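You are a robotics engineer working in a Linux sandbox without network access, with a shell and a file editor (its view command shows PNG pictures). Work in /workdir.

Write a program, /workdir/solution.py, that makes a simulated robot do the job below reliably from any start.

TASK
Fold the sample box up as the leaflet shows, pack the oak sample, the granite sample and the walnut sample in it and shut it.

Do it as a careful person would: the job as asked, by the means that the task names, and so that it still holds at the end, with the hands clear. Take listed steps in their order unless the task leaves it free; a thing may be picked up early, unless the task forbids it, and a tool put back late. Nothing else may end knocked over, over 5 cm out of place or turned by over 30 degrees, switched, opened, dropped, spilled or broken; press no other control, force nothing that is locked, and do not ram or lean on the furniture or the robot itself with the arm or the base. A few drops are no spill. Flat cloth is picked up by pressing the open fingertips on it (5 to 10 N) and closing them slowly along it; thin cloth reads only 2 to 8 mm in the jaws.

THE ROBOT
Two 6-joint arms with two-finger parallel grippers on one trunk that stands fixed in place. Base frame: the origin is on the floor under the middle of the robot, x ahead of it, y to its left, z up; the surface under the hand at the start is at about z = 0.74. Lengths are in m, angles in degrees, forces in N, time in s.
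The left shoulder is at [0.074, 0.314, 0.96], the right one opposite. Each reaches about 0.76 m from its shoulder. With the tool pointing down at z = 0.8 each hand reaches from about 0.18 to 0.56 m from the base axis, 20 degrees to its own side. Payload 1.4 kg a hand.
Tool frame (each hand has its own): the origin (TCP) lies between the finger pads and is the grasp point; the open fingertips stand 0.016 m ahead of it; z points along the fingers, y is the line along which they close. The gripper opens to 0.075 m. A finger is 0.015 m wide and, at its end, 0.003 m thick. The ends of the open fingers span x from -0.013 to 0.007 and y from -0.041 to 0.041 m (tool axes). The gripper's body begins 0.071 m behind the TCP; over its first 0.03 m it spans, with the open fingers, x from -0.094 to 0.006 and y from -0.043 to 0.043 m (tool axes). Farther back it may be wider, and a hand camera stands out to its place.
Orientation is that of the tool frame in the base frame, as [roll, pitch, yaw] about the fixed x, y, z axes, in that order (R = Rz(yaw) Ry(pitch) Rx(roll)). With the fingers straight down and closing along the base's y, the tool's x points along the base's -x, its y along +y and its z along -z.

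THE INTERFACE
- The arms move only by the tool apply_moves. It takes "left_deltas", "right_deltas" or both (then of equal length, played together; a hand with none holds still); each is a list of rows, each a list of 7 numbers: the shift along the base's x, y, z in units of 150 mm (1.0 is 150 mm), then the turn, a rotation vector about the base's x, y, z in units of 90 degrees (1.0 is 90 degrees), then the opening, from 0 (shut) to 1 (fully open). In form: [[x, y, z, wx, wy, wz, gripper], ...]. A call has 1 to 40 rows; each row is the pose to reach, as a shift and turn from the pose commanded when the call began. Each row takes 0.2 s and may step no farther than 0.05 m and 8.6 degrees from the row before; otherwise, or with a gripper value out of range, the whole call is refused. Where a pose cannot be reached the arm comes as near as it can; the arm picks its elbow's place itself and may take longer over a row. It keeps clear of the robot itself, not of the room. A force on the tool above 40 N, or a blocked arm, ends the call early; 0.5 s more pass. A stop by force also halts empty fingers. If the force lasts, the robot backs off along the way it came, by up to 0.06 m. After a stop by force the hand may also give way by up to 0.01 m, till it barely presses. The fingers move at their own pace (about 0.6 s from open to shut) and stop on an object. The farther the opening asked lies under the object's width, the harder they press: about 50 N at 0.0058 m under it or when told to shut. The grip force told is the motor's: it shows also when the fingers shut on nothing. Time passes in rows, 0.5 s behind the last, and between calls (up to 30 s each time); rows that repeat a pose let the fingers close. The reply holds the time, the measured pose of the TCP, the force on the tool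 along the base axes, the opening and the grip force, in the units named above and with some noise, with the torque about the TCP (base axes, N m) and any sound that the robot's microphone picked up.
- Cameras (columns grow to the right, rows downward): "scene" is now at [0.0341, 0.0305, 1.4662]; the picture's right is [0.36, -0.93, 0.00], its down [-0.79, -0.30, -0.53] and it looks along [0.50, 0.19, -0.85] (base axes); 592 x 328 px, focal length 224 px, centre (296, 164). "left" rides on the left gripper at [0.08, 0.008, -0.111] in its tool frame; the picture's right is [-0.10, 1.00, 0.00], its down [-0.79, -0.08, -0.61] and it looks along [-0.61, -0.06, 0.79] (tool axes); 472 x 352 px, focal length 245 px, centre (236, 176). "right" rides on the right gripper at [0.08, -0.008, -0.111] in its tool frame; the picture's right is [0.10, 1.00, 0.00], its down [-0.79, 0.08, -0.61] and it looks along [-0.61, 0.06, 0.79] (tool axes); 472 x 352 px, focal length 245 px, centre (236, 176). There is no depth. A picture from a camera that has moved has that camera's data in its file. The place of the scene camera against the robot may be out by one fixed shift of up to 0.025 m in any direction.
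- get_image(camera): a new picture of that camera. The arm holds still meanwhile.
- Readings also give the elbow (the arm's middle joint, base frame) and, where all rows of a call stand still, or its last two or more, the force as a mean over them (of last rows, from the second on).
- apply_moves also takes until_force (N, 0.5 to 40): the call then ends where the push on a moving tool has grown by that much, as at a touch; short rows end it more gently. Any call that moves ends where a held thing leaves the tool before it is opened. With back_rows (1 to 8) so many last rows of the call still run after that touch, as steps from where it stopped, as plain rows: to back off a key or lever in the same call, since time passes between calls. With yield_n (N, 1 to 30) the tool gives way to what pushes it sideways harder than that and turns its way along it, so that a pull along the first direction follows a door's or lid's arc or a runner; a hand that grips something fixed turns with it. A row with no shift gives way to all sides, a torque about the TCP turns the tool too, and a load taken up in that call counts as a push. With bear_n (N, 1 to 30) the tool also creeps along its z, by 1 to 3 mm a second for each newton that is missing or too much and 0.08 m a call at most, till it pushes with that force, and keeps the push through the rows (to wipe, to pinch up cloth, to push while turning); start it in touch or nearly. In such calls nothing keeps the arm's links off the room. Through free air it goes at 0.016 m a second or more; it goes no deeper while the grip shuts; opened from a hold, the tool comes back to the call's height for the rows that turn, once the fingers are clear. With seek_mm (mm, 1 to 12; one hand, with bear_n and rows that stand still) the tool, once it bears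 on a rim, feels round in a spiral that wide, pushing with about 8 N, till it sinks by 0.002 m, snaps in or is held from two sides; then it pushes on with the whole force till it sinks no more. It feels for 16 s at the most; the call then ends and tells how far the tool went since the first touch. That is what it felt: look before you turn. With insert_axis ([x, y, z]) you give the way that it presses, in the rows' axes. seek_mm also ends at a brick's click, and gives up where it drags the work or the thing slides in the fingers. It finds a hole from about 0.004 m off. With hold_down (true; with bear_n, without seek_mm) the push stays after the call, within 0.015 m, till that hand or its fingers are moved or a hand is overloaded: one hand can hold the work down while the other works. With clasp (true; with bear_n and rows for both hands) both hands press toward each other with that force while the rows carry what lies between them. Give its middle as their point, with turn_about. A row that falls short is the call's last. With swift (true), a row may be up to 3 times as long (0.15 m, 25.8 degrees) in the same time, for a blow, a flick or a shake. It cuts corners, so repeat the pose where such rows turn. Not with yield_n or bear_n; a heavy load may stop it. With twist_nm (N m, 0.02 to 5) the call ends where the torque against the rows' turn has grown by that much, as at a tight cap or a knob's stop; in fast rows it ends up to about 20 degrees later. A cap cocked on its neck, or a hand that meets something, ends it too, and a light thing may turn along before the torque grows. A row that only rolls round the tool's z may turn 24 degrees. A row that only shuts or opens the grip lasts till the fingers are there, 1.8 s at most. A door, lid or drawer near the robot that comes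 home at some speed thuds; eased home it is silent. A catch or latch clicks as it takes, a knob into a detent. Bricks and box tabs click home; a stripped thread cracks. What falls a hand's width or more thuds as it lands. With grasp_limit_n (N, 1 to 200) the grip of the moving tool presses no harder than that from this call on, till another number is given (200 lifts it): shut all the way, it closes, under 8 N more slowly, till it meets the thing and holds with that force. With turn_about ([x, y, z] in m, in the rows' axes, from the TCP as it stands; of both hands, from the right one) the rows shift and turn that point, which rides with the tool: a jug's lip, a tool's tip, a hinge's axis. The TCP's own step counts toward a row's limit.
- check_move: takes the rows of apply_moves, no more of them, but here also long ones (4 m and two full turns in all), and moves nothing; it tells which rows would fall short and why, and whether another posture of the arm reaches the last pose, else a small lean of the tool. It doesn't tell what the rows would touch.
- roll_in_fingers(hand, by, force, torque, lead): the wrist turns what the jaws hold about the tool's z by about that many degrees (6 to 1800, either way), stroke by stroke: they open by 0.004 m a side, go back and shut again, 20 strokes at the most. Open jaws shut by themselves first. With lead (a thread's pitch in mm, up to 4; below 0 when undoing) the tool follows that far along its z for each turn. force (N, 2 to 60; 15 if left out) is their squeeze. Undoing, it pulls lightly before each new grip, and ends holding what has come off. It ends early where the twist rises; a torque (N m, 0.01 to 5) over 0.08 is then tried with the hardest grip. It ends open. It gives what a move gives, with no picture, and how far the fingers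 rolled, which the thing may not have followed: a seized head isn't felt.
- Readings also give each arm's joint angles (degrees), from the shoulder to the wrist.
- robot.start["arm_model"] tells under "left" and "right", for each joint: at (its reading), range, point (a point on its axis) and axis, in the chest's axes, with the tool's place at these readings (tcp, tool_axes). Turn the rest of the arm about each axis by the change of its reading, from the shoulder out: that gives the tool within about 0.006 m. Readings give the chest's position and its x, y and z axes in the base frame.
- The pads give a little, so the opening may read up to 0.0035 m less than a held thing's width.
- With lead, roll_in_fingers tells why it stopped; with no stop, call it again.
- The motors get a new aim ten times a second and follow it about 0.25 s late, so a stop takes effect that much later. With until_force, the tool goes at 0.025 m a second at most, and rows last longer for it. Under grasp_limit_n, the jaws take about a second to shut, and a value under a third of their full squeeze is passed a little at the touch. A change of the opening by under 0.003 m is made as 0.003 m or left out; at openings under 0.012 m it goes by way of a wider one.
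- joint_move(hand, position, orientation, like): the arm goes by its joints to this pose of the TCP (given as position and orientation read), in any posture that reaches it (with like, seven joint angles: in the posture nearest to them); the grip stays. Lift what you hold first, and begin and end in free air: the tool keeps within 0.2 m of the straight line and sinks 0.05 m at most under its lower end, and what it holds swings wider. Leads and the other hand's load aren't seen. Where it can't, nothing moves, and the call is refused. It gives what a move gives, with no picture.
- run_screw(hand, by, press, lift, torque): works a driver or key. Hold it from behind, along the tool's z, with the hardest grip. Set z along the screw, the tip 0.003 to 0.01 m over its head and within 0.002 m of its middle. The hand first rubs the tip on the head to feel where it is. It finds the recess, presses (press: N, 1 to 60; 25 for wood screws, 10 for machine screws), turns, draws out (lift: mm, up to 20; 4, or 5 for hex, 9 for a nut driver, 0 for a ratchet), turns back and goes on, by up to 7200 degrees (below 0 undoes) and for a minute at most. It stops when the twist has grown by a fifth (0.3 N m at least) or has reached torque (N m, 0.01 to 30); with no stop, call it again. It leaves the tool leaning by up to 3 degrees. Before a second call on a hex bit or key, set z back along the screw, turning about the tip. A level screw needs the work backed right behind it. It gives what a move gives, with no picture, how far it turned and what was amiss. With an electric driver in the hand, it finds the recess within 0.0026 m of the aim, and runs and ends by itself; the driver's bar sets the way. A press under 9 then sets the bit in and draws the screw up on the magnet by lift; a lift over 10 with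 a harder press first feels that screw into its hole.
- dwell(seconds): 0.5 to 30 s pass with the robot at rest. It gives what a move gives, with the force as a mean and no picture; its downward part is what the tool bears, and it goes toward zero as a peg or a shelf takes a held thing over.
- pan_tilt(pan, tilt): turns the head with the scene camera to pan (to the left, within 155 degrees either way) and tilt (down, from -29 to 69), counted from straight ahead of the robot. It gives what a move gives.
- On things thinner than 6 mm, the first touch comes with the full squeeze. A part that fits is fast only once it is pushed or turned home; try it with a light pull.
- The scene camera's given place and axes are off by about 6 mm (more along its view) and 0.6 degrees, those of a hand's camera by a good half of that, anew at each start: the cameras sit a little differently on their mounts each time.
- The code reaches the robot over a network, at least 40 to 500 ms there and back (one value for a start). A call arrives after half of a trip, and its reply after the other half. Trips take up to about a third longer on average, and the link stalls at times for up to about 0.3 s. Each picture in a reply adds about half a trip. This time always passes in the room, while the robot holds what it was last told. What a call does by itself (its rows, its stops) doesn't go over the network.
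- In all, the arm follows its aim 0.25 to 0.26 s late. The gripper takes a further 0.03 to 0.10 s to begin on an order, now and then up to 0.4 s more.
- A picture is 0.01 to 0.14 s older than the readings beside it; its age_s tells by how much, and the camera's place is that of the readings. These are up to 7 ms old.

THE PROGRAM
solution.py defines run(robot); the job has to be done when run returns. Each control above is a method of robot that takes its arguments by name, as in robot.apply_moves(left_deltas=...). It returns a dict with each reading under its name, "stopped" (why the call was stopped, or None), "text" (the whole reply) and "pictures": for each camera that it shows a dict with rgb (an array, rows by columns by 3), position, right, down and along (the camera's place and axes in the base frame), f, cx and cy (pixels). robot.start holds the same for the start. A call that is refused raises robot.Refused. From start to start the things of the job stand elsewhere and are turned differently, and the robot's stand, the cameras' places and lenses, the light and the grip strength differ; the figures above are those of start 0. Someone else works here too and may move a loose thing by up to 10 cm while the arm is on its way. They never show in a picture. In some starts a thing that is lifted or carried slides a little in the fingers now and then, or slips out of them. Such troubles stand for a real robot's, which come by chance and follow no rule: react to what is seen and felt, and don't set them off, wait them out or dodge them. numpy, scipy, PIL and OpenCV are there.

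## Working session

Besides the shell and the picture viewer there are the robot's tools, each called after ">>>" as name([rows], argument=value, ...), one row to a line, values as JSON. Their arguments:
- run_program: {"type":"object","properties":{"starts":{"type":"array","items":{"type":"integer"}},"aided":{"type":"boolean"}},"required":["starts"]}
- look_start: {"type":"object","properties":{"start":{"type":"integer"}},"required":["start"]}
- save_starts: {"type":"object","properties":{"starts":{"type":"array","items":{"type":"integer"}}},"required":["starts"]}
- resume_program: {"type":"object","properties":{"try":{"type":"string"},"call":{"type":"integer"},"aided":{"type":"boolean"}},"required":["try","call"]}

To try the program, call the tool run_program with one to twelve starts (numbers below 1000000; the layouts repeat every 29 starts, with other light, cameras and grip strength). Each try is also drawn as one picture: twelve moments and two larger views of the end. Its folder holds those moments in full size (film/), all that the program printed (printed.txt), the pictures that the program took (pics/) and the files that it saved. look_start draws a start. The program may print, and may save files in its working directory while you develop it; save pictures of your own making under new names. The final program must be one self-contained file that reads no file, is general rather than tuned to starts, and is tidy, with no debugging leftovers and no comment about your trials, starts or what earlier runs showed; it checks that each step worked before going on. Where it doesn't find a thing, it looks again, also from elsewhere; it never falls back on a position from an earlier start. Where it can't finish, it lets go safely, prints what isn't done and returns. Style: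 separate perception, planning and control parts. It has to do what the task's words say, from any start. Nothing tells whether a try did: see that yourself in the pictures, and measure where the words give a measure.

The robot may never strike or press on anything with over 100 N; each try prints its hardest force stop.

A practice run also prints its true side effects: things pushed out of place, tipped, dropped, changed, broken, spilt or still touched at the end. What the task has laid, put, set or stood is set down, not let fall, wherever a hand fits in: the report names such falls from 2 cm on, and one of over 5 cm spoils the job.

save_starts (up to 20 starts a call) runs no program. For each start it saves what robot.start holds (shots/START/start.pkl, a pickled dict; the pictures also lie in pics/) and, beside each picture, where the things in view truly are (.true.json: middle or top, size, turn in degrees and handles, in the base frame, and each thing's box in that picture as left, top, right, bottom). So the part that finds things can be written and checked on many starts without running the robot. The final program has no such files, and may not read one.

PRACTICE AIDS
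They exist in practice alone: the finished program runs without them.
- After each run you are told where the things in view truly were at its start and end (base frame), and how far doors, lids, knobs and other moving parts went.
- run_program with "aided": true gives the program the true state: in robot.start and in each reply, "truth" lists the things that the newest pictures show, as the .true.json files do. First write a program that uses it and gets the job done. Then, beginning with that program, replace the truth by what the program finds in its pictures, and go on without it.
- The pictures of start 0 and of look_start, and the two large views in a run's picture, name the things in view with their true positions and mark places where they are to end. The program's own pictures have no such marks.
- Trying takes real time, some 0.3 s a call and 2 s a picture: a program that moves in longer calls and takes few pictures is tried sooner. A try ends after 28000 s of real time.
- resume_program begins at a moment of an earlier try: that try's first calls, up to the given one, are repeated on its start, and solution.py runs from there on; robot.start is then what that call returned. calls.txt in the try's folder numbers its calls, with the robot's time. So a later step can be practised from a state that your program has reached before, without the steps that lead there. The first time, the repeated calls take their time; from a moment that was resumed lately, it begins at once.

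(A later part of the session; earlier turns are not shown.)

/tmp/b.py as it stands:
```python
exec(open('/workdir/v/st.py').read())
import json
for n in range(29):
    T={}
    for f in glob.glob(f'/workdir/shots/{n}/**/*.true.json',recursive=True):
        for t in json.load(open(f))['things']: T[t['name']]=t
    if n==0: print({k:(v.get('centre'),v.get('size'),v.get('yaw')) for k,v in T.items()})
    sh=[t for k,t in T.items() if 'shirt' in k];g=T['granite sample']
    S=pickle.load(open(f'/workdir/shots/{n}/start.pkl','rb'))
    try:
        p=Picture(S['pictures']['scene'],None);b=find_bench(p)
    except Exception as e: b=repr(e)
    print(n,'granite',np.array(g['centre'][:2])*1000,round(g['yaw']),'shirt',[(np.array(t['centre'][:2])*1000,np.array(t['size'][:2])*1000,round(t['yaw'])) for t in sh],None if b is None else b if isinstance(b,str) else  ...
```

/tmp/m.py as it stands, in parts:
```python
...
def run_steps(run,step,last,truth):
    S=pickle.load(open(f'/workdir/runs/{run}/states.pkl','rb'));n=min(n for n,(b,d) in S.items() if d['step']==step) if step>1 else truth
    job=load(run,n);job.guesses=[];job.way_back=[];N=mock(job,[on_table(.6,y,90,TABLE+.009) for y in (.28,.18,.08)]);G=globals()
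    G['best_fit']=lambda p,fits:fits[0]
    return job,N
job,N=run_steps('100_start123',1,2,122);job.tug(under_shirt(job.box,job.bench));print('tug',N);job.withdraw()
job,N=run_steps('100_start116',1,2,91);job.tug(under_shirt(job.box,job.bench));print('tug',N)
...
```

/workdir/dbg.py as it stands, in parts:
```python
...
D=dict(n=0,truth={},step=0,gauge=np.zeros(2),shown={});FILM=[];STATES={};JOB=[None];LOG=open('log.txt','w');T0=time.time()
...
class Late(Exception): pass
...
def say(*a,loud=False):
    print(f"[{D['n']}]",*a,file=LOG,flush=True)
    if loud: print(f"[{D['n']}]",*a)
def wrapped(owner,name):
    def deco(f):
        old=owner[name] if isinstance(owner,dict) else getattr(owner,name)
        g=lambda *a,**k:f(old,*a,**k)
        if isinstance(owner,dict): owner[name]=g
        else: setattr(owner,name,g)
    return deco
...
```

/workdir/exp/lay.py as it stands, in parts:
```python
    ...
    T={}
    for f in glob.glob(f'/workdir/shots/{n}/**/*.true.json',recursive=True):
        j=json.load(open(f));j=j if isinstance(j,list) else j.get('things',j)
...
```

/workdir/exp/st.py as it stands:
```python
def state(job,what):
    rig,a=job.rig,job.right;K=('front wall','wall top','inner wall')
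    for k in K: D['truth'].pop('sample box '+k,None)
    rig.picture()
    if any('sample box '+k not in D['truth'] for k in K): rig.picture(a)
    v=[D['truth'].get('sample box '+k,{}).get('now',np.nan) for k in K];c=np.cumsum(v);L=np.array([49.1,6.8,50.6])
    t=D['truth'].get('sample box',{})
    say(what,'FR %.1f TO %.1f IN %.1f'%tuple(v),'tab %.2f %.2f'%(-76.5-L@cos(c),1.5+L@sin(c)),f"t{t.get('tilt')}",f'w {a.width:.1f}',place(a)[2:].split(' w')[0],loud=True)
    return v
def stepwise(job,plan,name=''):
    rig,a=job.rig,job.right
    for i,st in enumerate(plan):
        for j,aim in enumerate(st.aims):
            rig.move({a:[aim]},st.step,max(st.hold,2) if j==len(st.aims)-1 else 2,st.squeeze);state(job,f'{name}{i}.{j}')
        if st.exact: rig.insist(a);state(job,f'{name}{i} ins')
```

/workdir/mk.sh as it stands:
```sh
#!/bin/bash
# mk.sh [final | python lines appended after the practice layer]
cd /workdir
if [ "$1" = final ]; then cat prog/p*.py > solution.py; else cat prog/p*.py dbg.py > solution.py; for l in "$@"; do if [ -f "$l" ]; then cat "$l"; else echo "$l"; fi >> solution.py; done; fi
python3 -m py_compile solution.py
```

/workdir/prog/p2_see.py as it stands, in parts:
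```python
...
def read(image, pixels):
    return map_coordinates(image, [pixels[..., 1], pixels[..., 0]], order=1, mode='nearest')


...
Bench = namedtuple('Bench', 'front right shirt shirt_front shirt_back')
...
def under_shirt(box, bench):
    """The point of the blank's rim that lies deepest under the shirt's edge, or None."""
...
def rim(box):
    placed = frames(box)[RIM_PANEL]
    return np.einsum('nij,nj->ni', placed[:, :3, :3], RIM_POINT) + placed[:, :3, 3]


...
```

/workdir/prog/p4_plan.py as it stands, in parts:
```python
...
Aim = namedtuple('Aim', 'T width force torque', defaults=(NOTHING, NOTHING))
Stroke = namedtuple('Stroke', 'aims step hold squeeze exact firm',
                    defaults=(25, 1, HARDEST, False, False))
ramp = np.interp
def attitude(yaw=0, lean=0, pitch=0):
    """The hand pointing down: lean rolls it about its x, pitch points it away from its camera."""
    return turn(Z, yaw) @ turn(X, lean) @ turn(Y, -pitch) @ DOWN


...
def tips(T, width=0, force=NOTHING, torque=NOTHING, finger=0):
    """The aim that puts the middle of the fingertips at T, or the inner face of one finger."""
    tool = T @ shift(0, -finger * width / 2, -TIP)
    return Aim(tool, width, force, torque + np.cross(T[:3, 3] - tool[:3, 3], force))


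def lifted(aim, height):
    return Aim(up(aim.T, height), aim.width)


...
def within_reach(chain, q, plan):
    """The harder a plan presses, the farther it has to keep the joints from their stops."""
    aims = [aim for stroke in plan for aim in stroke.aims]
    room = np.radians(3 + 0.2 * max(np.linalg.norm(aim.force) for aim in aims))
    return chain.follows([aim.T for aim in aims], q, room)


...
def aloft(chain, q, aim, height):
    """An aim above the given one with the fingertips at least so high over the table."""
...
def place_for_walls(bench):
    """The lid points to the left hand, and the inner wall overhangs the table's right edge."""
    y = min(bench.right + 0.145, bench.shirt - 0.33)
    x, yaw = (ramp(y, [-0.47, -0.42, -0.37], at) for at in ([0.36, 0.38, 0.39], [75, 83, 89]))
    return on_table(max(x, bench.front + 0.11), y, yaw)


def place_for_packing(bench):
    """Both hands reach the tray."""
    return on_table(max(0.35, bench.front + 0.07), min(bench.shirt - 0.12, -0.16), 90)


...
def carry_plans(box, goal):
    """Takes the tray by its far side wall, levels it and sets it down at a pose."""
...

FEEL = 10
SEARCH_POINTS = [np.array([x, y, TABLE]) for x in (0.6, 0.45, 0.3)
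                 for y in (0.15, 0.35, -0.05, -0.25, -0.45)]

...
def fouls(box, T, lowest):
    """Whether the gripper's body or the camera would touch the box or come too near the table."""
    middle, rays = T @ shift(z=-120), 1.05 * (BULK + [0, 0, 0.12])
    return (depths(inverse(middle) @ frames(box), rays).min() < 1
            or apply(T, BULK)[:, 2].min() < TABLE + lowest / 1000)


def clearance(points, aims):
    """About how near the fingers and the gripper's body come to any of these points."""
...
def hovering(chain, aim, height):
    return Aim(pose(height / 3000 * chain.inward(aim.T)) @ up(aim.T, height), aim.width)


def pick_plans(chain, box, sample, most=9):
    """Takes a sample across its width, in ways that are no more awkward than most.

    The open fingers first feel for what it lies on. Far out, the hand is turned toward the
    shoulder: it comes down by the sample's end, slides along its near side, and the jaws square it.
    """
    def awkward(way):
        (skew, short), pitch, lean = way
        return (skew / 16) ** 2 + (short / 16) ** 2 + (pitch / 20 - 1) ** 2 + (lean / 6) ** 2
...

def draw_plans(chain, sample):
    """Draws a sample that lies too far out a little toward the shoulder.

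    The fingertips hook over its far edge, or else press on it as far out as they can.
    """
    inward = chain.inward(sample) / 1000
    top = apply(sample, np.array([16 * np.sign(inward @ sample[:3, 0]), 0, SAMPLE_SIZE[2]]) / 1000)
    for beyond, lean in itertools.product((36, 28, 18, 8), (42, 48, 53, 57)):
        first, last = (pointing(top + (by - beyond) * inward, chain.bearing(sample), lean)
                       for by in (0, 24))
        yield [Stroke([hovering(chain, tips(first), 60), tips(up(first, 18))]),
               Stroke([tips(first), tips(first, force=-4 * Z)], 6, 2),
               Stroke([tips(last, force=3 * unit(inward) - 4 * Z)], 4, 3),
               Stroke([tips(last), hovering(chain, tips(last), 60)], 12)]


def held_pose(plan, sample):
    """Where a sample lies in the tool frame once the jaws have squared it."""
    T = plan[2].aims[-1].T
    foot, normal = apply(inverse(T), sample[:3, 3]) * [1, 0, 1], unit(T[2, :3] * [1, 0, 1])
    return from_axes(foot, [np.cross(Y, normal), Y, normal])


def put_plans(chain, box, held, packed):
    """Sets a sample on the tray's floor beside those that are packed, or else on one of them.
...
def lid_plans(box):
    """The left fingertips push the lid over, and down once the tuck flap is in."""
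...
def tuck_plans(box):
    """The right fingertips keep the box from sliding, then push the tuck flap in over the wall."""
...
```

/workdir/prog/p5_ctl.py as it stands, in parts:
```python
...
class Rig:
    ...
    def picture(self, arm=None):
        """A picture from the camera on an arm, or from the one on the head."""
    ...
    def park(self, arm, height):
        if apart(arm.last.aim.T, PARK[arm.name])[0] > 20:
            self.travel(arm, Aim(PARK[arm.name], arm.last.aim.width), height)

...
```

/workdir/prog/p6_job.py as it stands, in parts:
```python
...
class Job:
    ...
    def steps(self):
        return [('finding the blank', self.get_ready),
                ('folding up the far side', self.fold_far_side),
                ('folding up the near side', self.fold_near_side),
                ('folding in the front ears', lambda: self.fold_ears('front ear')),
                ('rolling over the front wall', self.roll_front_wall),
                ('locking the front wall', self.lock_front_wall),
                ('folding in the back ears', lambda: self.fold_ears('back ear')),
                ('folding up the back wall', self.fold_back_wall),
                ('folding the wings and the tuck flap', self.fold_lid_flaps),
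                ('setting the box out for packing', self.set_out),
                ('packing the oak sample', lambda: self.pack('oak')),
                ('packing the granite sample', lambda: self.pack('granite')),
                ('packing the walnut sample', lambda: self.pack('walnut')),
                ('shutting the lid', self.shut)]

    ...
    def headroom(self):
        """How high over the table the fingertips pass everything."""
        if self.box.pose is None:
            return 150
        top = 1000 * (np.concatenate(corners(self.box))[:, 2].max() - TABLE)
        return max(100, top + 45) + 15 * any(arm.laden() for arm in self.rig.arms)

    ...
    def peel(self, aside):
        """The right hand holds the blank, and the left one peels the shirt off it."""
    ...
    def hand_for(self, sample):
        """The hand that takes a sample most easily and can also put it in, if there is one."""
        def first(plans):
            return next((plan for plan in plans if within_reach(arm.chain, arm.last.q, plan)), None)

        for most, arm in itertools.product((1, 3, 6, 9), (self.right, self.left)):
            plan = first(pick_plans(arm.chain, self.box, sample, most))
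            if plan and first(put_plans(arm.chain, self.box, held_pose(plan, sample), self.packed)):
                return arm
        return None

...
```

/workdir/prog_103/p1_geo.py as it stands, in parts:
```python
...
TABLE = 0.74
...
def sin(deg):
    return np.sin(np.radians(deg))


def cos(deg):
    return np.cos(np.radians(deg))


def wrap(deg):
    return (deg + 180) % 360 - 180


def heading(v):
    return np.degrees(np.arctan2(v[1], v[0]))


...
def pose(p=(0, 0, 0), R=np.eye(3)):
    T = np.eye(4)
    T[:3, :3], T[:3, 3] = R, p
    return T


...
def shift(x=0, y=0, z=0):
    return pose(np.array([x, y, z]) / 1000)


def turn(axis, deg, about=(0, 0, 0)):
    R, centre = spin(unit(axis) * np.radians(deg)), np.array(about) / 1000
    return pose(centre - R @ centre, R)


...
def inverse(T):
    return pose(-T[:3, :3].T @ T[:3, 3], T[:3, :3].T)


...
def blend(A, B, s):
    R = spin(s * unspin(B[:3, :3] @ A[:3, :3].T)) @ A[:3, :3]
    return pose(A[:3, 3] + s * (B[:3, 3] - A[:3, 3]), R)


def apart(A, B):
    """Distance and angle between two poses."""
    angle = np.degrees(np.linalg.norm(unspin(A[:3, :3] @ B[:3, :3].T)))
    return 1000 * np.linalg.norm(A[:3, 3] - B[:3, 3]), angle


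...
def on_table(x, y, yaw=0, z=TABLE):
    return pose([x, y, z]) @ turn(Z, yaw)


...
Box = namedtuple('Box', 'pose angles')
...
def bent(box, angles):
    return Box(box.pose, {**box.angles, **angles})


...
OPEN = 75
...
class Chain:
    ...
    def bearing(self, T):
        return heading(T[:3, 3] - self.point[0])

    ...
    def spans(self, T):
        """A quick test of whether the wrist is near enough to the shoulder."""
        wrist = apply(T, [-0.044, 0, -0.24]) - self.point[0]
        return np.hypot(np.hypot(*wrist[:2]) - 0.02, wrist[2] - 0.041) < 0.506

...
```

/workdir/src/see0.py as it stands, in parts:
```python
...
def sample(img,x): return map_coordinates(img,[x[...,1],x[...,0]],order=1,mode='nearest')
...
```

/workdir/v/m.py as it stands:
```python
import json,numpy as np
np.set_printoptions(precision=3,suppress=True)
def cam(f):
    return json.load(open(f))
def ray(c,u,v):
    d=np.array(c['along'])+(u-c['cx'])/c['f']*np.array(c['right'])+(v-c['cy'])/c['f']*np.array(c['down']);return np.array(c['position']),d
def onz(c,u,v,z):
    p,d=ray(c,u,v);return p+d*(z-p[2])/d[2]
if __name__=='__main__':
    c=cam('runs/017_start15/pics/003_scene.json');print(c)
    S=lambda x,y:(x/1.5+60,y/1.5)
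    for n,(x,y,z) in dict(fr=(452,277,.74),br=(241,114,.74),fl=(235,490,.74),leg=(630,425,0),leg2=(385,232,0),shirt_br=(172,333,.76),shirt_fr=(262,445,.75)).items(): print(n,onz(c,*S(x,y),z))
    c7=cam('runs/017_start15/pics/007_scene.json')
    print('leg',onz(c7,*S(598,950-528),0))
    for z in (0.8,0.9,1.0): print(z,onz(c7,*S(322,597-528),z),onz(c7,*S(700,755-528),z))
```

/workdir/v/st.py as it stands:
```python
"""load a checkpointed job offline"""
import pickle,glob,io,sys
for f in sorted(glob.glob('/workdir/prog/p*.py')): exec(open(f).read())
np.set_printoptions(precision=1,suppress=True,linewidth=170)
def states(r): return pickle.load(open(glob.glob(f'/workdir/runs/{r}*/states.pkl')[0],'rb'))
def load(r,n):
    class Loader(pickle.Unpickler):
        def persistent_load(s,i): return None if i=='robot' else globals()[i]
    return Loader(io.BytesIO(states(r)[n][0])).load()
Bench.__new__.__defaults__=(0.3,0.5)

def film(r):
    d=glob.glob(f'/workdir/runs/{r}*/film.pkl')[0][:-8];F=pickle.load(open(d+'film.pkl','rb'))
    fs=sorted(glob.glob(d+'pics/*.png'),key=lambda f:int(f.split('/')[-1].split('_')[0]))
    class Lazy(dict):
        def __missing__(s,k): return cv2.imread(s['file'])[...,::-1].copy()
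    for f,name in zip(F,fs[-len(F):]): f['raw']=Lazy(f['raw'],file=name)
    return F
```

```bash
cd /workdir; sed -i "s/,np.array(t\['size'\]\[:2\])\*1000,round(t\['yaw'\]))/)/; /if n==0/d" /tmp/b.py; python3 /tmp/b.py; cat > /tmp/b2.py <<'EOF'
exec(open('/workdir/v/st.py').read())
for d in sorted(glob.glob('/workdir/runs/*/states.pkl'))[-45:]:
    r=d.split('/')[-2]
    try:
        S=states(r);n=max(S);j=load(r,n);print(r,int(r.split('start')[1].split('_')[0])%29,np.array(j.bench)*1000)
    except Exception as e: print(r,repr(e)[:50])
EOF
python3 /tmp/b2.py
```

```text
0 granite [586. 281.] 175 shirt [array([387., 223.])] [ 202. -422.   70.  258.  542.]
1 granite [680.  25.] -180 shirt [array([437.,  73.])] [ 266. -570.  -78.  314.  594.]
2 granite [661.  29.] -178 shirt [array([437.,  73.])] [ 254. -506. -102.  306.  578.]
3 granite [549. 121.] 178 shirt [array([337., 173.])] [ 182. -298.   30.  194.  470.]
4 granite [583. 134.] -178 shirt [array([387., 173.])] [ 178. -346.   10.  230.  510.]
5 granite [528. -22.] 179 shirt [] [ 182. -642. -154.  194.  478.]
6 granite [569. 166.] -180 shirt [array([387., 173.])] [ 222. -306.   22.  274.  566.]
7 granite [654.  40.] -179 shirt [] [ 266. -594. -102.  318.  598.]
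8 granite [538. 169.] -177 shirt [array([337., 173.])] [ 198. -458.   34.  210.  494.]
9 granite [579. 117.] 18 shirt [] [ 186. -454.   26.  194.  470.]
10 granite [581. 174.] 173 shirt [array([337., 223.])] [ 166. -254.   50.  182.  458.]
11 granite [534.  42.] -2 shirt [array([337.,  73.])] [ 166. -558.  -74.  182.  466.]
12 granite [557. 121.] 178 shirt [array([337., 173.])] [ 202. -482.   10.  214.  490.]
13 granite [569.  22.] -174 shirt [array([337.,  73.])] [ 182. -494.  -66.  198.  482.]
14 granite [568.  29.] 170 shirt [] [ 186. -510.  -86.  202.  482.]
15 granite [574.  81.] -172 shirt [array([337., 123.])] [ 194. -522.  -34.  206.  482.]
16 granite [570.  70.] -180 shirt [array([387.,  73.])] [ 214. -570.  -82.  266.  554.]
17 granite [622. 183.] 178 shirt [array([437., 223.])] [ 270. -430.   58.  318.  606.]
18 granite [583. 159.] -174 shirt [array([387., 173.])] [ 190. -474.   10.  238.  514.]
19 granite [557.  33.] 177 shirt [] [ 166. -502.  -98.  182.  454.]
20 granite [570. 114.] 179 shirt [] [ 194. -502.  -18.  246.  530.]
21 granite [532.  88.] -179 shirt [array([337.,  73.])] [ 158. -570.  -82.  174.  454.]
22 granite [576. 176.] 168 shirt [array([337., 223.])] [ 206. -250.   82.  214.  498.]
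23 granite [539.  75.] 179 shirt [] [ 202. -526.  -30.  218.  502.]
24 granite [580. 124.] -179 shirt [] [ 186. -466.   26.  202.  478.]
25 granite [561.  78.] 178 shirt [] [ 186. -398.  -58.  202.  478.]
26 granite [589.  82.] -170 shirt [array([337., 123.])] [ 182. -502.  -10.  198.  482.]
27 granite [590. 123.] -180 shirt [array([337., 173.])] [ 170. -310.    2.  190.  470.]
28 granite [528. 142.] -179 shirt [] [ 186. -506.  -18.  202.  490.]
086_start130 14 [ 166. -566.  -78.  182.  458.]
086_start132 16 [ 210. -574.  -86.  258.  546.]
086_start145 0 [ 190. -418.   66.  238.  518.]
086_start147 2 [ 258. -566.  -78.  306.  586.]
086_start152 7 [ 242. -574.  -82.  294.  570.]
086_start174 0 [ 190. -418.   66.  238.  518.]
086_start175 1 [ 266. -578.  -86.  314.  594.]
087_start124 8 [ 198. -478.   10.  218.  498.]
088_start124 8 [ 198. -478.   10.  218.  498.]
089_start124 8 [ 198. -478.   10.  218.  498.]
090_start124 8 [ 198. -478.   10.  218.  498.]
091_start124 8 [ 198. -478.   10.  218.  498.]
092_start124 8 [ 198. -478.   10.  218.  498.]
093_start124 8 [ 198. -478.   10.  218.  498.]
094_start124 8 [ 198. -478.   10.  218.  498.]
095_start124 8 [ 198. -478.   10.  218.  498.]
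096_start124 8 [ 198. -478.   10.  218.  498.]
097_start124 8 [ 198. -478.   10.  218.  498.]
098_start124 8 [ 198. -478.   10.  218.  498.]
099_start101 TypeError("unsupported operand type(s) for *: 'Non
099_start116 0 [ 190. -414.   70.  238.  518.]
099_start123 7 [ 242. -574.  -86.  294.  570.]
099_start130 14 [ 166. -566.  -82.  182.  458.]
099_start145 0 [ 190. -418.   70.  238.  518.]
099_start152 7 [ 242. -574.  -82.  294.  570.]
099_start174 0 [ 190. -418.   66.  238.  518.]
099_start29 0 [ 186. -418.   66.  234.  514.]
100_start101 14 [ 166. -570.  -86.  182.  454.]
100_start116 0 [ 186. -418.   -2.  246.  522.]
100_start123 7 [ 242. -570. -106.  294.  570.]
100_start128 12 [ 178. -474.   14.  198.  474.]
100_start133 17 [ 234. -418.   70.  286.  570.]
100_start135 19 [ 182. -574.  -82.  202.  478.]
100_start137 21 [ 190. -558.  -74.  194.  474.]
100_start139 23 [ 186. -518.  -30.  206.  478.]
100_start141 25 [ 178. -522.  -34.  194.  470.]
100_start146 1 [ 266. -574.  -86.  318.  598.]
100_start147 2 [ 258. -566.  -78.  306.  586.]
100_start174 0 [ 186. -418.   42.  246.  522.]
101_start116 0 [ 186. -418.   66.  238.  518.]
102_start116 0 [ 186. -418.   66.  238.  518.]
105_start123 7 [ 242. -574.  -86.  294.  570.]
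106_start123 7 [ 242. -574.  -86.  294.  570.]
107_start123 7 [ 242. -574.  -86.  294.  570.]
108_start123 7 [ 242. -574.  -86.  294.  570.]
```

```bash
cd /workdir; cat > /tmp/c3.py <<'EOF'
exec(open('/tmp/m.py').read().split("job,N=run_steps")[0])
import json,sys
job,N=run_steps('100_start147',10,14,0)
A=job.box.angles
def gap(arm,box,plan):
    hover=plan[0].aims[0];over=aloft(arm.chain,arm.last.q,hover,job.headroom())
    way=[Aim(blend(over.T,hover.T,s),hover.width) for s in np.linspace(0,1,6)]
    return clearance(rim(box),way+[a for st in plan for a in st.aims])
def first(arm,plans):
    for i,p in enumerate(plans):
        if within_reach(arm.chain,arm.last.q,p): return i,p
    return None,None
B={3:(182,-298,30),5:(182,-642,-140),8:(198,-478,10),11:(166,-558,-80),21:(190,-558,-74),23:(186,-518,-30),28:(186,-506,-18),19:(182,-574,-82),10:(166,-254,50)}
for n,b in B.items():
    T={}
    for f in glob.glob(f'/workdir/shots/{n}/**/*.true.json',recursive=True):
        for t in json.load(open(f))['things']: T[t['name']]=t
    g=T['granite sample'];a=(g['yaw']+180)%180+90
    d=np.array([cos(a),sin(a)]);d*=np.sign(d[1])
    bench=Bench(*np.array(b)/1000)
    for x,yaw in ((.35,90),(.335,90),(.345,96),(.35,100),(.335,96)):
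        box=Box(on_table(x,min(bench.shirt-.12,-.16),yaw),A);job.box=box;out=f'{n:2d} {x:.3f} {yaw:3d}: '
        w=bent(Box(shift(5,-10)@place_for_walls(bench),A),{'floor':38,'back':0})
        out+=f'carry {first(job.right,carry_plans(w,box.pose))[0]} lid {first(job.left,lid_plans(box))[0]} tuck {first(job.right,tuck_plans(box))[0]} |'
        job.packed=[]
        for k in (1,0,-1):
            s=on_table(*(np.array(g['centre'][:2])+.106*k*d),a,TABLE+.009)
            arm=job.hand_for(s)
            if arm is None: out+='  none';continue
            i,plan=first(arm,pick_plans(arm.chain,box,s));held=held_pose(plan,s)
            j,put=first(arm,put_plans(arm.chain,box,held,job.packed));job.packed.append(inverse(box.pose)@put[1].aims[0].T@held)
            out+=f' {arm.name[0]}{gap(arm,box,plan):4.0f} pick{i} put{j} v{job.packed[-1][1,3]*1000:.0f} |'
        print(out,flush=True)
EOF
python3 /tmp/c3.py
```

```text
 3 0.350  90: carry 0 lid 0 tuck 0 | l 115 pick0 put1 v-57 | l  37 pick0 put0 v0 | r  23 pick1 put0 v57 |
 3 0.335  90: carry 0 lid 0 tuck 0 | l 116 pick0 put1 v-57 | l  52 pick0 put0 v0 | r  38 pick1 put0 v57 |
 3 0.345  96: carry 0 lid 0 tuck 0 | l 108 pick0 put1 v-57 | l  60 pick0 put0 v-0 | r  44 pick1 put0 v57 |
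 3 0.350 100: carry 0 lid 0 tuck 0 | l 105 pick0 put1 v-57 | l  69 pick0 put0 v0 | r  47 pick1 put0 v57 |
 3 0.335  96: carry 0 lid 0 tuck 0 | l 108 pick0 put0 v-57 | l  69 pick0 put0 v-0 | r  52 pick1 put0 v57 |
 5 0.350  90: carry 0 lid 0 tuck 0 | r  10 pick0 put0 v-57 | r   6 pick1 put0 v-0 | r  17 pick0 put0 v57 |
 5 0.335  90: carry 0 lid 0 tuck 0 | r  21 pick0 put0 v-57 | r  21 pick1 put0 v-0 | r  31 pick0 put0 v57 |
 5 0.345  96: carry 0 lid 0 tuck 0 | r  24 pick0 put0 v-57 | r  31 pick1 put0 v0 | r  31 pick0 put0 v57 |
 5 0.350 100: carry 0 lid 0 tuck 0 | r  30 pick0 put0 v-57 | r  37 pick1 put0 v-0 | r  30 pick0 put0 v57 |
 5 0.335  96: carry 0 lid 0 tuck 0 | r  32 pick0 put0 v-57 | r  40 pick1 put0 v0 | r  39 pick0 put0 v57 |
 8 0.350  90: carry 0 lid 0 tuck 0 | l 149 pick0 put1 v-57 | l  44 pick0 put0 v0 | l  32 pick0 put0 v57 |
 8 0.335  90: carry 0 lid 0 tuck 0 | l 149 pick0 put1 v-57 | l  59 pick0 put0 v0 | l  46 pick0 put0 v57 |
 8 0.345  96: carry 0 lid 0 tuck 0 | l 145 pick0 put1 v-57 | l  65 pick0 put0 v-0 | l  55 pick0 put0 v57 |
 8 0.350 100: carry 0 lid 0 tuck 0 | l 142 pick0 put1 v-57 | l  71 pick0 put0 v0 | l  63 pick0 put0 v57 |
 8 0.335  96: carry 0 lid 0 tuck 0 | l 145 pick0 put0 v-57 | l  74 pick0 put0 v-0 | l  65 pick0 put0 v57 |
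11 0.350  90: carry 0 lid 0 tuck 0 | l  70 pick0 put3 v-57 | r   2 pick1 put0 v0 | r  21 pick0 put0 v57 |
11 0.335  90: carry 0 lid 0 tuck 0 | l  71 pick0 put4 v0 | r  14 pick1 put0 v-57 | r  31 pick0 put0 v57 |
11 0.345  96: carry 0 lid 0 tuck 0 | l  66 pick0 put4 v0 | r  23 pick1 put0 v-57 | r  34 pick0 put0 v57 |
11 0.350 100: carry 0 lid 4 tuck 0 | l  77 pick0 put1 v-57 | r  29 pick1 put0 v0 | r  34 pick0 put0 v57 |
11 0.335  96: carry 0 lid 0 tuck 0 | l  76 pick0 put2 v-57 | r  30 pick1 put0 v-0 | r  42 pick0 put0 v57 |
21 0.350  90: carry 0 lid 0 tuck 0 | l 109 pick0 put4 v0 | l  23 pick0 put3 v-57 | r  19 pick0 put0 v57 |
21 0.335  90: carry 0 lid 0 tuck 0 | l 109 pick0 put1 v-57 | l  38 pick0 put1 v0 | r  30 pick0 put0 v57 |
21 0.345  96: carry 0 lid 0 tuck 0 | l 101 pick0 put2 v-57 | l  49 pick0 put1 v-0 | r  36 pick0 put0 v57 |
21 0.350 100: carry 0 lid 0 tuck 0 | l  96 pick0 put2 v-57 | l  57 pick0 put1 v0 | r  42 pick0 put0 v57 |
21 0.335  96: carry 0 lid 0 tuck 0 | l 100 pick0 put2 v-57 | l  59 pick0 put0 v-0 | r  43 pick0 put0 v57 |
23 0.350  90: carry 0 lid 0 tuck 0 | l  61 pick0 put1 v-57 | l  27 pick0 put0 v0 | r  28 pick0 put0 v57 |
23 0.335  90: carry 0 lid 0 tuck 0 | l  61 pick0 put1 v-57 | l  40 pick0 put0 v0 | r  38 pick0 put0 v57 |
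23 0.345  96: carry 0 lid 0 tuck 0 | l  70 pick0 put1 v-57 | l  50 pick0 put0 v-0 | r  37 pick0 put0 v57 |
23 0.350 100: carry 0 lid 0 tuck 0 | l  75 pick0 put1 v-57 | l  56 pick0 put0 v0 | r  35 pick0 put0 v57 |
23 0.335  96: carry 0 lid 0 tuck 0 | l  78 pick0 put0 v-57 | l  58 pick0 put0 v-0 | r  44 pick0 put0 v57 |
28 0.350  90: carry 0 lid 0 tuck 0 | l 132 pick0 put1 v-57 | l  27 pick0 put0 v0 | r   8 pick1 put0 v57 |
28 0.335  90: carry 0 lid 0 tuck 0 | l 132 pick0 put1 v-57 | l  37 pick0 put0 v0 | r  21 pick1 put0 v57 |
28 0.345  96: carry 0 lid 0 tuck 0 | l 124 pick0 put1 v-57 | l  46 pick0 put0 v-0 | r  27 pick1 put0 v57 |
28 0.350 100: carry 0 lid 0 tuck 0 | l 119 pick0 put1 v-57 | l  54 pick0 put0 v0 | r  33 pick1 put0 v57 |
28 0.335  96: carry 0 lid 0 tuck 0 | l 124 pick0 put0 v-57 | l  56 pick0 put0 v-0 | r  37 pick1 put0 v57 |
19 0.350  90: carry 0 lid 0 tuck 0 | l  65 pick0 put2 v-57 | l  39 pick0 put0 v0 | r  36 pick0 put0 v57 |
19 0.335  90: carry 0 lid 0 tuck 0 | l  75 pick0 put4 v0 | l  47 pick0 put0 v-57 | r  46 pick0 put0 v57 |
19 0.345  96: carry 0 lid 0 tuck 0 | l  84 pick0 put4 v-0 | l  55 pick0 put1 v-57 | r  48 pick0 put0 v57 |
19 0.350 100: carry 0 lid 4 tuck 0 | l  89 pick0 put5 v-57 | l  62 pick0 put0 v0 | r  48 pick0 put0 v57 |
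19 0.335  96: carry 0 lid 0 tuck 0 | l  90 pick0 put2 v-57 | l  65 pick0 put0 v-0 | r  56 pick0 put0 v57 |
10 0.350  90: carry 0 lid 0 tuck 0 | l 153 pick0 put1 v-57 | l  71 pick0 put0 v0 | l  41 pick2 put0 v57 |
10 0.335  90: carry 0 lid 0 tuck 0 | l 155 pick0 put1 v-57 | l  86 pick0 put0 v0 | l  55 pick2 put0 v57 |
10 0.345  96: carry 0 lid 0 tuck 0 | l 150 pick0 put1 v-57 | l  93 pick0 put0 v0 | l  61 pick2 put0 v57 |
10 0.350 100: carry 0 lid 0 tuck 0 | l 148 pick0 put1 v-57 | l  91 pick0 put0 v0 | l  67 pick2 put0 v57 |
10 0.335  96: carry 0 lid 0 tuck 0 | l 151 pick0 put0 v-57 | l  94 pick0 put0 v0 | l  69 pick2 put0 v57 |
```

```bash
cd /workdir; cat v/ed.py; cat > /tmp/e.py <<'EOF'
exec(open('/workdir/v/ed.py').read())
s=open(pl).read()
a=s.index("def pick_plans(");b=s.index("def draw_plans(")
s=s[:a]+'''def pick_plans(chain, box, sample, most=np.inf):
    """Takes a sample across its width, in ways that are no more awkward than most.

    The open fingers first feel for what it lies on. Far out, the hand is turned toward the
    shoulder: it comes down by the sample's end, slides along its near side, and the jaws square it.
    """
    def jaws(width, along=0, across=0):
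        height = 2 + 25 * sin(lean) + 7 * sin(pitch)
        return tips(foot @ shift(along - short, side * across, height)
                    @ attitude(side * skew, side * lean, pitch), width)

    walled = (np.abs(inverse(box.pose) @ sample)[:2, 3] < [0.08, 0.1]).all()
    (high, low), edges, ways = (100, 70) if walled else (60, 28), rim(box), []
    off = wrap(2 * (chain.bearing(sample) - heading(sample[:, 0]))) / 2
    foot, side = pose(sample[:3, 3]) @ turn(Z, chain.bearing(sample) - off), np.sign(off)
    skews = [*itertools.product((0, 8, 15), (0, 10, 20)), (22, 5), (22, 12), (30, 6)]
    for (skew, short), pitch, lean in itertools.product(skews, PICK_PITCHES, (0, 5, 10)):
        awkward = (skew / 16) ** 2 + (short / 16) ** 2 + (pitch / 20 - 1) ** 2 + (lean / 6) ** 2
        shut, way_in = jaws(0), [jaws(min(66 + skew, OPEN))] * 2
        if skew > 20:
            back, snug = 48 - short - 37.5 * sin(skew), 37.5 * cos(skew) - 6 * sin(skew) - 25
            way_in = [jaws(OPEN, -back, -5), jaws(OPEN, -back, snug), jaws(OPEN, 0, snug)]
        if awkward <= min(most, 9) and chain.spans(shut.T):
            above = [hovering(chain, way_in[0], high), lifted(way_in[0], low)]
            tight = 0 if walled else max(25 - clearance(edges, above + way_in), 0)
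            ways.append((awkward + (tight / 6) ** 2, skew, above, way_in, shut))
    for awkward, skew, above, way_in, shut in sorted(ways, key=lambda way: way[0]):
        if awkward <= most and not fouls(box, shut.T, 34 if skew < 20 else 22):
            yield [Stroke(above), Stroke([lifted(way_in[0], -FEEL)], 8, 2),
                   Stroke([*way_in, *way_in[-1:] * 2, shut], 6, 3),
                   Stroke([lifted(shut, low - 13), hovering(chain, shut, high)], 12)]


'''+s[b:]
s=s.replace("FEEL = 10\n","FEEL = 10\nPICK_PITCHES = 0, 10, 20, 27, 34, 40, 45, 48\n")
s=s.replace('''    """Both hands reach the tray."""
    return on_table(max(0.35, bench.front + 0.07), min(bench.shirt - 0.12, -0.16), 90)
''','''    """Both hands reach the tray, and the open lid leaves them room at the things behind the shirt.
    """
    x, yaw = (ramp(bench.shirt_back, [0.5, 0.53], at) for at in ([0.335, 0.35], [96, 90]))
    return on_table(max(x, bench.front + 0.07), min(bench.shirt - 0.12, -0.16), yaw)
''')
open(pl,'w').write(s)
s=open(j).read()
s=s.replace("itertools.product((1, 3, 6, 9), (self.right, self.left))","itertools.product((1, 3, 6, 9, 15, np.inf), (self.right, self.left))")
open(j,'w').write(s)
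EOF
python3 /tmp/e.py; sed -i 's/for x,yaw in ((.35,90),(.335,90),(.345,96),(.35,100),(.335,96))/for x,yaw in ((.35,90),(.335,96))/' /tmp/c3.py; time python3 /tmp/c3.py; awk 'length>100{print FILENAME": "FNR}' prog/*.py
```

```text
def sub(f,a,b,n=1):
    s=open(f).read();assert s.count(a)>=1,(f,a);open(f,'w').write(s.replace(a,b) if n==0 else s.replace(a,b,n))
def between(f,a,b,new):
    s=open(f).read();i=s.index(a);k=s.index(b,i);open(f,'w').write(s[:i]+new+s[k:])
g,se,sa,pl,c,j=['/workdir/prog/'+n for n in ('p1_geo.py','p2_see.py','p3_samples.py','p4_plan.py','p5_ctl.py','p6_job.py')]
 3 0.350  90: carry 0 lid 0 tuck 0 | l 115 pick0 put1 v-57 | l  37 pick0 put0 v0 | r  23 pick2 put0 v57 |
 3 0.335  96: carry 0 lid 0 tuck 0 | l 108 pick0 put0 v-57 | l  69 pick0 put0 v-0 | r  52 pick1 put0 v57 |
 5 0.350  90: carry 0 lid 0 tuck 0 | r  20 pick0 put0 v-57 | l  19 pick0 put2 v57 | r  18 pick0 put0 v-0 |
 5 0.335  96: carry 0 lid 0 tuck 0 | r  32 pick0 put0 v-57 | r  40 pick1 put0 v0 | r  39 pick0 put0 v57 |
 8 0.350  90: carry 0 lid 0 tuck 0 | l 149 pick0 put1 v-57 | l  44 pick0 put0 v0 | l  32 pick0 put0 v57 |
 8 0.335  96: carry 0 lid 0 tuck 0 | l 145 pick0 put0 v-57 | l  74 pick0 put0 v-0 | l  65 pick0 put0 v57 |
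11 0.350  90: carry 0 lid 0 tuck 0 | l  70 pick0 put3 v-57 | l  23 pick0 put0 v0 | r  22 pick0 put0 v57 |
11 0.335  96: carry 0 lid 0 tuck 0 | l  76 pick0 put2 v-57 | r  30 pick1 put0 v-0 | r  42 pick0 put0 v57 |
21 0.350  90: carry 0 lid 0 tuck 0 | l 109 pick0 put4 v0 | l  23 pick0 put3 v-57 | r  19 pick0 put0 v57 |
21 0.335  96: carry 0 lid 0 tuck 0 | l 100 pick0 put2 v-57 | l  59 pick0 put0 v-0 | r  43 pick0 put0 v57 |
23 0.350  90: carry 0 lid 0 tuck 0 | l  61 pick0 put1 v-57 | l  27 pick0 put0 v0 | r  28 pick0 put0 v57 |
23 0.335  96: carry 0 lid 0 tuck 0 | l  78 pick0 put0 v-57 | l  58 pick0 put0 v-0 | r  44 pick0 put0 v57 |
28 0.350  90: carry 0 lid 0 tuck 0 | l 132 pick0 put1 v-57 | l  27 pick0 put0 v0 | r  17 pick0 put0 v57 |
28 0.335  96: carry 0 lid 0 tuck 0 | l 124 pick0 put0 v-57 | l  56 pick0 put0 v-0 | r  37 pick1 put0 v57 |
19 0.350  90: carry 0 lid 0 tuck 0 | l  65 pick0 put2 v-57 | l  39 pick0 put0 v0 | r  36 pick0 put0 v57 |
19 0.335  96: carry 0 lid 0 tuck 0 | l  90 pick0 put2 v-57 | l  65 pick0 put0 v-0 | r  56 pick0 put0 v57 |
10 0.350  90: carry 0 lid 0 tuck 0 | l 153 pick0 put1 v-57 | l  71 pick0 put0 v0 | l  41 pick2 put0 v57 |
10 0.335  96: carry 0 lid 0 tuck 0 | l 151 pick0 put0 v-57 | l  94 pick0 put0 v0 | l  69 pick2 put0 v57 |
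real	0m14.328s
user	0m14.492s
sys	0m0.040s
```

```bash
cd /workdir; cat exp/x15.py exp/x16.py; cat rs.sh; cat dbg.py
```

```text
def give(a): return round(apart(a.last.command,a.told)[0])
@wrapped(Rig,'move')
def _(old,s,paths,*a,**k):
    try: old(s,paths,*a,**k)
    finally:
        if s.left in paths and D['step']==1:
            if len(paths)==2: s.picture()
            say('tug',*[f"{a.name[0]} {np.round(a.T[:3,3]*1000)} e{np.round((a.T-a.last.aim.T)[:3,3]*1000)} F{np.round(a.load[:3])} g{give(a)} w{a.width:.1f}" for a in paths],f'{time.time()-T0:.0f}s',loud=True)
def _f(s):
    p=under_shirt(s.box,s.bench);s.tug(pinch_point(s.bench,p,60),1000*(p[1]-s.bench.shirt));s.park(s.left,s.right);s.rig.picture()
    raise Late()
Job.free_from_shirt=_f
LIMIT=[1900,1900]
MOST_GIVE=150
TUGS=((60,10),(15,22),(12,28),(12,32),(12,32),(12,32),(12,35),(12,35),(12,35),(12,37))
ROCK=iter((0,0,0,0,50,-50,0,50,-50,0))
@wrapped(Rig,'move')
def _(old,s,paths,*a,**k):
    if len(paths)==2 and np.linalg.norm(paths[s.left][0].force)>5:
        p=paths[s.left][0];r=next(ROCK);paths={**paths,s.left:[p._replace(T=shift(r,0,0.4*abs(r))@p.T)]}
    old(s,paths,*a,**k)
#!/bin/bash
# rs.sh run call [run call ...]
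cd /workdir; python3 - "$@" <<'P'
import pickle,glob,sys
out=[]
for r,n in zip(sys.argv[1::2],map(int,sys.argv[2::2])):
    d=glob.glob(f'runs/{r}*')[0];m=pickle.load(open(d+'/states.pkl','rb'));assert n in m,sorted(m)
    t=[float(l.split()[1]) for l in open(d+'/calls.txt') if l.split()[0]==str(n)][0];out.append((t,n,m))
pickle.dump(out,open('resume.pkl','wb'))
P


# ===== practice layer (not part of the final program) =====
import pickle, sys, types, time, traceback
np.set_printoptions(precision=1, suppress=True, linewidth=200)
TRUE={'front':'front wall','top':'wall top','inner':'inner wall','back':'back wall','lid':'lid','tuck':'lid flap',**{(k,s):f"{'left' if s>0 else 'right'} {n}" for s in (1,-1) for k,n in (('side','side'),('front ear','front ear'),('back ear','back ear'),('wing','lid wing'))}}
SHORT={k:(k[:2].upper() if isinstance(k,str) else ''.join(w[0] for w in k[0].split()).upper()+'+-'[k[1]<0]) for k in NAMES}
D=dict(n=0,truth={},step=0,gauge=np.zeros(2),shown={});FILM=[];STATES={};JOB=[None];LOG=open('log.txt','w');T0=time.time()
COST={}
class Late(Exception): pass
LIMIT=[3000,700];RETRY=False
def say(*a,loud=False):
    print(f"[{D['n']}]",*a,file=LOG,flush=True)
    if loud: print(f"[{D['n']}]",*a)
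def wrapped(owner,name):
    def deco(f):
        old=owner[name] if isinstance(owner,dict) else getattr(owner,name)
        g=lambda *a,**k:f(old,*a,**k)
        if isinstance(owner,dict): owner[name]=g
        else: setattr(owner,name,g)
    return deco
class Saver(pickle.Pickler):
    def persistent_id(s,o):
        if o is JOB[0].rig.robot: return 'robot'
        if isinstance(o,type) and globals().get(o.__name__) is o and o.__module__ in (__name__,'collections'): return o.__name__
def checkpoint():
    import io
    b=io.BytesIO();Saver(b).dump(JOB[0]);STATES[D['n']]=(b.getvalue(),copy.deepcopy(D))
def flush():
    pickle.dump(STATES,open('states.pkl','wb'));pickle.dump(FILM,open('film.pkl','wb'))
@wrapped(Rig,'call')
def _(old,s,control,**k):
    D['n']+=1
    if time.time()-T0>LIMIT[0] or time.time()-D.get('t',time.time())>LIMIT[1]: raise Late()
    t1=time.time()
    try: r=old(s,control,**k)
    except Halted as e: say('REFUSED',e,loud=True);raise
    c=COST.setdefault(control,[0,0]);c[0]+=1;c[1]=round(c[1]+time.time()-t1,1)
    if control=='check_move' and 'short' in r['text']: D['chk']=D.get('chk',0)+1;D['chk']%10==1 and say('check:',re.sub(r'row [0-9, ]+ \(','(',r['text'])[:130])
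    ex=[l for l in r['text'].split('\n') if l and not l.startswith(('left_','right_','chest','head pan','clock','stops so far','left joints','right joints'))]
    if ex and control=='apply_moves': say('says:',' | '.join(ex)[:260],loud=bool(r['stopped']) or 'heard' in r['text'] or 'reach' in r['text'])
    if r.get('truth') and control=='get_image': D['truth'].update({t['name']:t for t in r['truth']})
    if control=='get_image': FILM.append(dict(n=D['n'],cam=k['camera'],raw={a:b for a,b in r['pictures'][k['camera']].items() if a!='rgb'},truth=r.get('truth')))
    return r
@wrapped(Rig,'picture')
def _(old,s,arm=None):
    p=old(s,arm);b=JOB[0].box
    FILM[-1].update(T=p.T.copy(),grey=p.grey,hands=[(a.T,a.width/1000,a.joints) for a in s.arms],box=(b.pose,dict(b.angles)),q=getattr(p,'q',None),mount=getattr(p,'mount',None),gauge=D['gauge'],step=D['step'])
    return p
def place(arm):
    B=JOB[0].box.pose
    if B is None: return ''
    return f"{arm.name[0]} tip {np.round(apply(inverse(B)@arm.T,[0,0,.016])*1000).astype(int)} err {np.round(B[:3,:3].T@(arm.T-arm.last.aim.T)[:3,3]*1000).astype(int)} {np.degrees(B[:3,:3].T@unspin(arm.T[:3,:3]@arm.last.aim.T[:3,:3].T)).round().astype(int)} F {np.round(B[:3,:3].T@arm.load[:3]).astype(int)} w{arm.width:.0f}/{arm.last.aim.width:.0f}"
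def truths():
    out=''
    for k,n in TRUE.items():
        t=D['truth'].get('sample box '+n)
        if t and abs(t['now']-D['shown'].get(k,0))>1.4: D['shown'][k]=t['now'];out+=f" {SHORT[k]}={t['now']:.0f}"
    return out
PEEK=[]
@wrapped(Rig,'perform')
def _(old,s,arm,plan):
    for st in plan:
        old(s,arm,[st])
        if st.aims:
            if D['step'] in PEEK: s.picture()
            say('   ',place(arm),truths() if D['step'] in PEEK else '')
def versus(box):
    t=D['truth'].get('sample box');out=f"at {box.pose[0,3]:.3f} {box.pose[1,3]:.3f} {heading(box.pose[:,0]):.0f}"
    if t:
        c=apply(frame(box,'floor'),[0,0,.0015])
        out+=f" off {(c[:2]-t['centre'][:2]-D['gauge'])*1000} {wrap(2*(heading(box.pose[:,0])-t['yaw']-90))/2:.1f} t{t['tilt']}"
    for k,n in TRUE.items():
        e=box.angles.get(k,0)+(box.angles.get('floor',0) if k=='back' else 0);t=D['truth'].get('sample box '+n)
        if t and (abs(t['now']-e)>4 or abs(t['now']-D['shown'].get(k,0))>2): D['shown'][k]=t['now'];out+=f" {SHORT[k]} {e:.0f}/{t['now']:.0f}"
        elif not t and abs(e-D['shown'].get(k,0))>2: D['shown'][k]=e;out+=f" {SHORT[k]} {e:.0f}"
    return out
@wrapped(globals(),'track_box')
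def _(old,pictures,box,unsure={},reach=120):
    t=time.time();f=old(pictures,box,unsure,reach);FILM[-1].setdefault('tracks',[]).append(dict(count=len(pictures),box=tuple(box),unsure=unsure,reach=reach,got=tuple(f.box)))
    say(f'  track {f.found} {f.share:.2f} {time.time()-t:.1f}s');return f
@wrapped(globals(),'refit_box')
def _(old,pictures,box,slack,*a,**k):
    f=old(pictures,box,slack,*a,**k)
    if slack==2: say(f'  hover {f.found} {f.share:.2f} {offset(inverse(box.pose)@f.box.pose)[[0,1,5]]}')
    return f
@wrapped(globals(),'calibrate_arm')
def _(old,*a):
    r=old(*a);say('calibration',len(a[1]),r and r[0],loud=r is None);return r
@wrapped(Job,'look')
def _(old,s,*a,**k):
    old(s,*a,**k);say('look',versus(s.box));checkpoint()
@wrapped(Rig,'back_off')
def _(old,s,arm):
    D['halts']=D.get('halts',0)+1;old(s,arm)
    if D['halts']>=HALTS: D['halts']=0;raise Late()
HALTS=3
@wrapped(Rig,'insist')
def _(old,s,arm):
    say('    before',place(arm));old(s,arm)
@wrapped(Job,'search')
def _(old,s,*a,**k):
    r=old(s,*a,**k);say('search',versus(s.box),loud=D['step']>0);return r
@wrapped(Pinch,'__init__')
def _(old,s,*a):
    old(s,*a);say(f'pinch {s.name} {s.start:.0f}->{s.top:.0f} anchor {s.anchor:.0f}')
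@wrapped(Job,'get_ready')
def _(old,s):
    old(s);t=D['truth'].get('sample box')
    if t: D['gauge']=s.box.pose[:2,3]-t['centre'][:2]
    say('bench',np.round(np.array(s.bench)*1000),'gauge',D['gauge']*1000,'head',s.rig.head_error[0]*1000)
@wrapped(globals(),'match_sample')
def _(old,pictures,kind,near,reach,*a,**k):
    t0=time.time();S=old(pictures,kind,near,reach,*a,**k);o=f'  sample {kind} r{reach} {S.score:.2f} at {S.pose[:3,3]*1000-[0,0,740]} {time.time()-t0:.1f}s'
    ts=[t for n,t in D['truth'].items() if n.endswith(' sample')]
    if ts:
        t=min(ts,key=lambda t:np.linalg.norm(t['centre'][:2]-S.pose[:2,3]))
        o+=f" {t['name'][:3]} off {(S.pose[:3,3]-[*(t['centre'][:2]+D['gauge']),t['foot_top_z'][0]])*1000} {wrap(2*(heading(S.pose[:,0])-t['yaw']-90))/2:.0f}"
    FILM[-1].setdefault('samples',[]).append((len(pictures),kind,near,reach,S.pose));say(o);return S
@wrapped(Rig,'perform_together')
def _(old,s,plans):
    for i in range(len(next(iter(plans.values())))):
        old(s,{a:p[i:i+1] for a,p in plans.items()})
        if D['step'] in PEEK: s.picture()
        say('   ',*[place(a) for a in plans],truths() if D['step'] in PEEK else '')
def noted(step):
    def f():
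        try: return step()
        except Trouble as e:
            say('TROUBLE',e,[f'{x.name}:{x.lineno}' for x in traceback.extract_tb(e.__traceback__) if x.name not in ('_','<lambda>','f')][:6],loud=True);raise
    return f
Bench.__new__.__defaults__=(0.3,0.5);STOP=99;EXTRA=None
def run(robot):
    if robot.start['clock']>0:
        import io
        _,n,states=min(pickle.load(open('/workdir/resume.pkl','rb')),key=lambda e:abs(e[0]-robot.start['clock']));STATES.update({k:v for k,v in states.items() if k<=n});blob,d=states[n];D.update(d);D['t']=time.time()
        class Loader(pickle.Unpickler):
            def persistent_load(s,i): return robot if i=='robot' else globals()[i]
        job=JOB[0]=Loader(io.BytesIO(blob)).load()
        if not hasattr(job,'packed'): job.packed=[]
    else: job=JOB[0]=Job(Rig(robot))
    steps=job.steps();marks=[]
    try:
        while D['step']<min(len(steps),STOP):
            D['t']=time.time();checkpoint();say('STEP',D['step'],steps[D['step']][0],f'{time.time()-T0:.0f}s');marks.append(f"{D['step']}@{D['n']}")
            f=noted(steps[D['step']][1]);job.attempt(f) if RETRY else f();D['step']+=1
        checkpoint()
        D['t']=time.time()
        if EXTRA: EXTRA(job)
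        job.withdraw();say('DONE',loud=True)
    except Trouble as e: say('GAVE UP in',D['step'],e,loud=True)
    except Late: say('LATE in',D['step'],loud=True)
    finally: flush();say(COST);print(' '.join(marks),f'{time.time()-T0:.0f}s')
```

```bash
cd /workdir; cat > exp/x17.py <<'EOF'
def give(a): return round(apart(a.last.command,a.told)[0])
@wrapped(Rig,'move')
def _(old,s,paths,*a,**k):
    try: old(s,paths,*a,**k)
    finally:
        if s.left in paths and D['step']==1:
            if len(paths)==2: s.picture()
            say('tug',*[f"{a.name[0]} {np.round(a.T[:3,3]*1000)} e{np.round((a.T-a.last.aim.T)[:3,3]*1000)} F{np.round(a.load[:3])} g{give(a)} w{a.width:.1f}" for a in paths],f'{time.time()-T0:.0f}s',loud=len(paths)==2)
@wrapped(Job,'free_from_shirt')
def _(old,s):
    if not hasattr(s,'shirt'): s.shirt,s.peel_places=s.bench,[60,0,100]
    old(s);say('free',loud=True);s.park(s.left,s.right);s.rig.picture()
    raise Late()
@wrapped(Job,'peel')
def _(old,s,aside):
    say('peel',aside,np.array(s.shirt)*1000,under_shirt(s.box,s.shirt)*1000,loud=True);old(s,aside)
LIMIT=[2400,2400]
EOF
./mk.sh exp/x17.py; cat > /tmp/m2.py <<'EOF'
exec(open('/tmp/m.py').read().split("job,N=run_steps")[0])
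for r,n in (('100_start123',122),('100_start116',91)):
    job,N=run_steps(r,1,2,n);point=under_shirt(job.box,job.bench);print(r,point*1000,np.array(job.bench)*1000)
    job.shirt=job.bench
    for aside in (60,0,100): job.peel(aside);job.park(job.left,job.right);print(aside,N)
EOF
python3 /tmp/m2.py
```

```text
100_start123 [376.5 -22.5 740. ] [ 242. -574.  -86.  294.  570.]
60 [2, 203.0]
0 [4, 404.0]
100 [6, 608.0]
100_start116 [309.3 107.6 740. ] [ 186. -418.   66.  238.  518.]
60 [2, 193.0]
0 [4, 389.0]
100 [6, 589.0]
```

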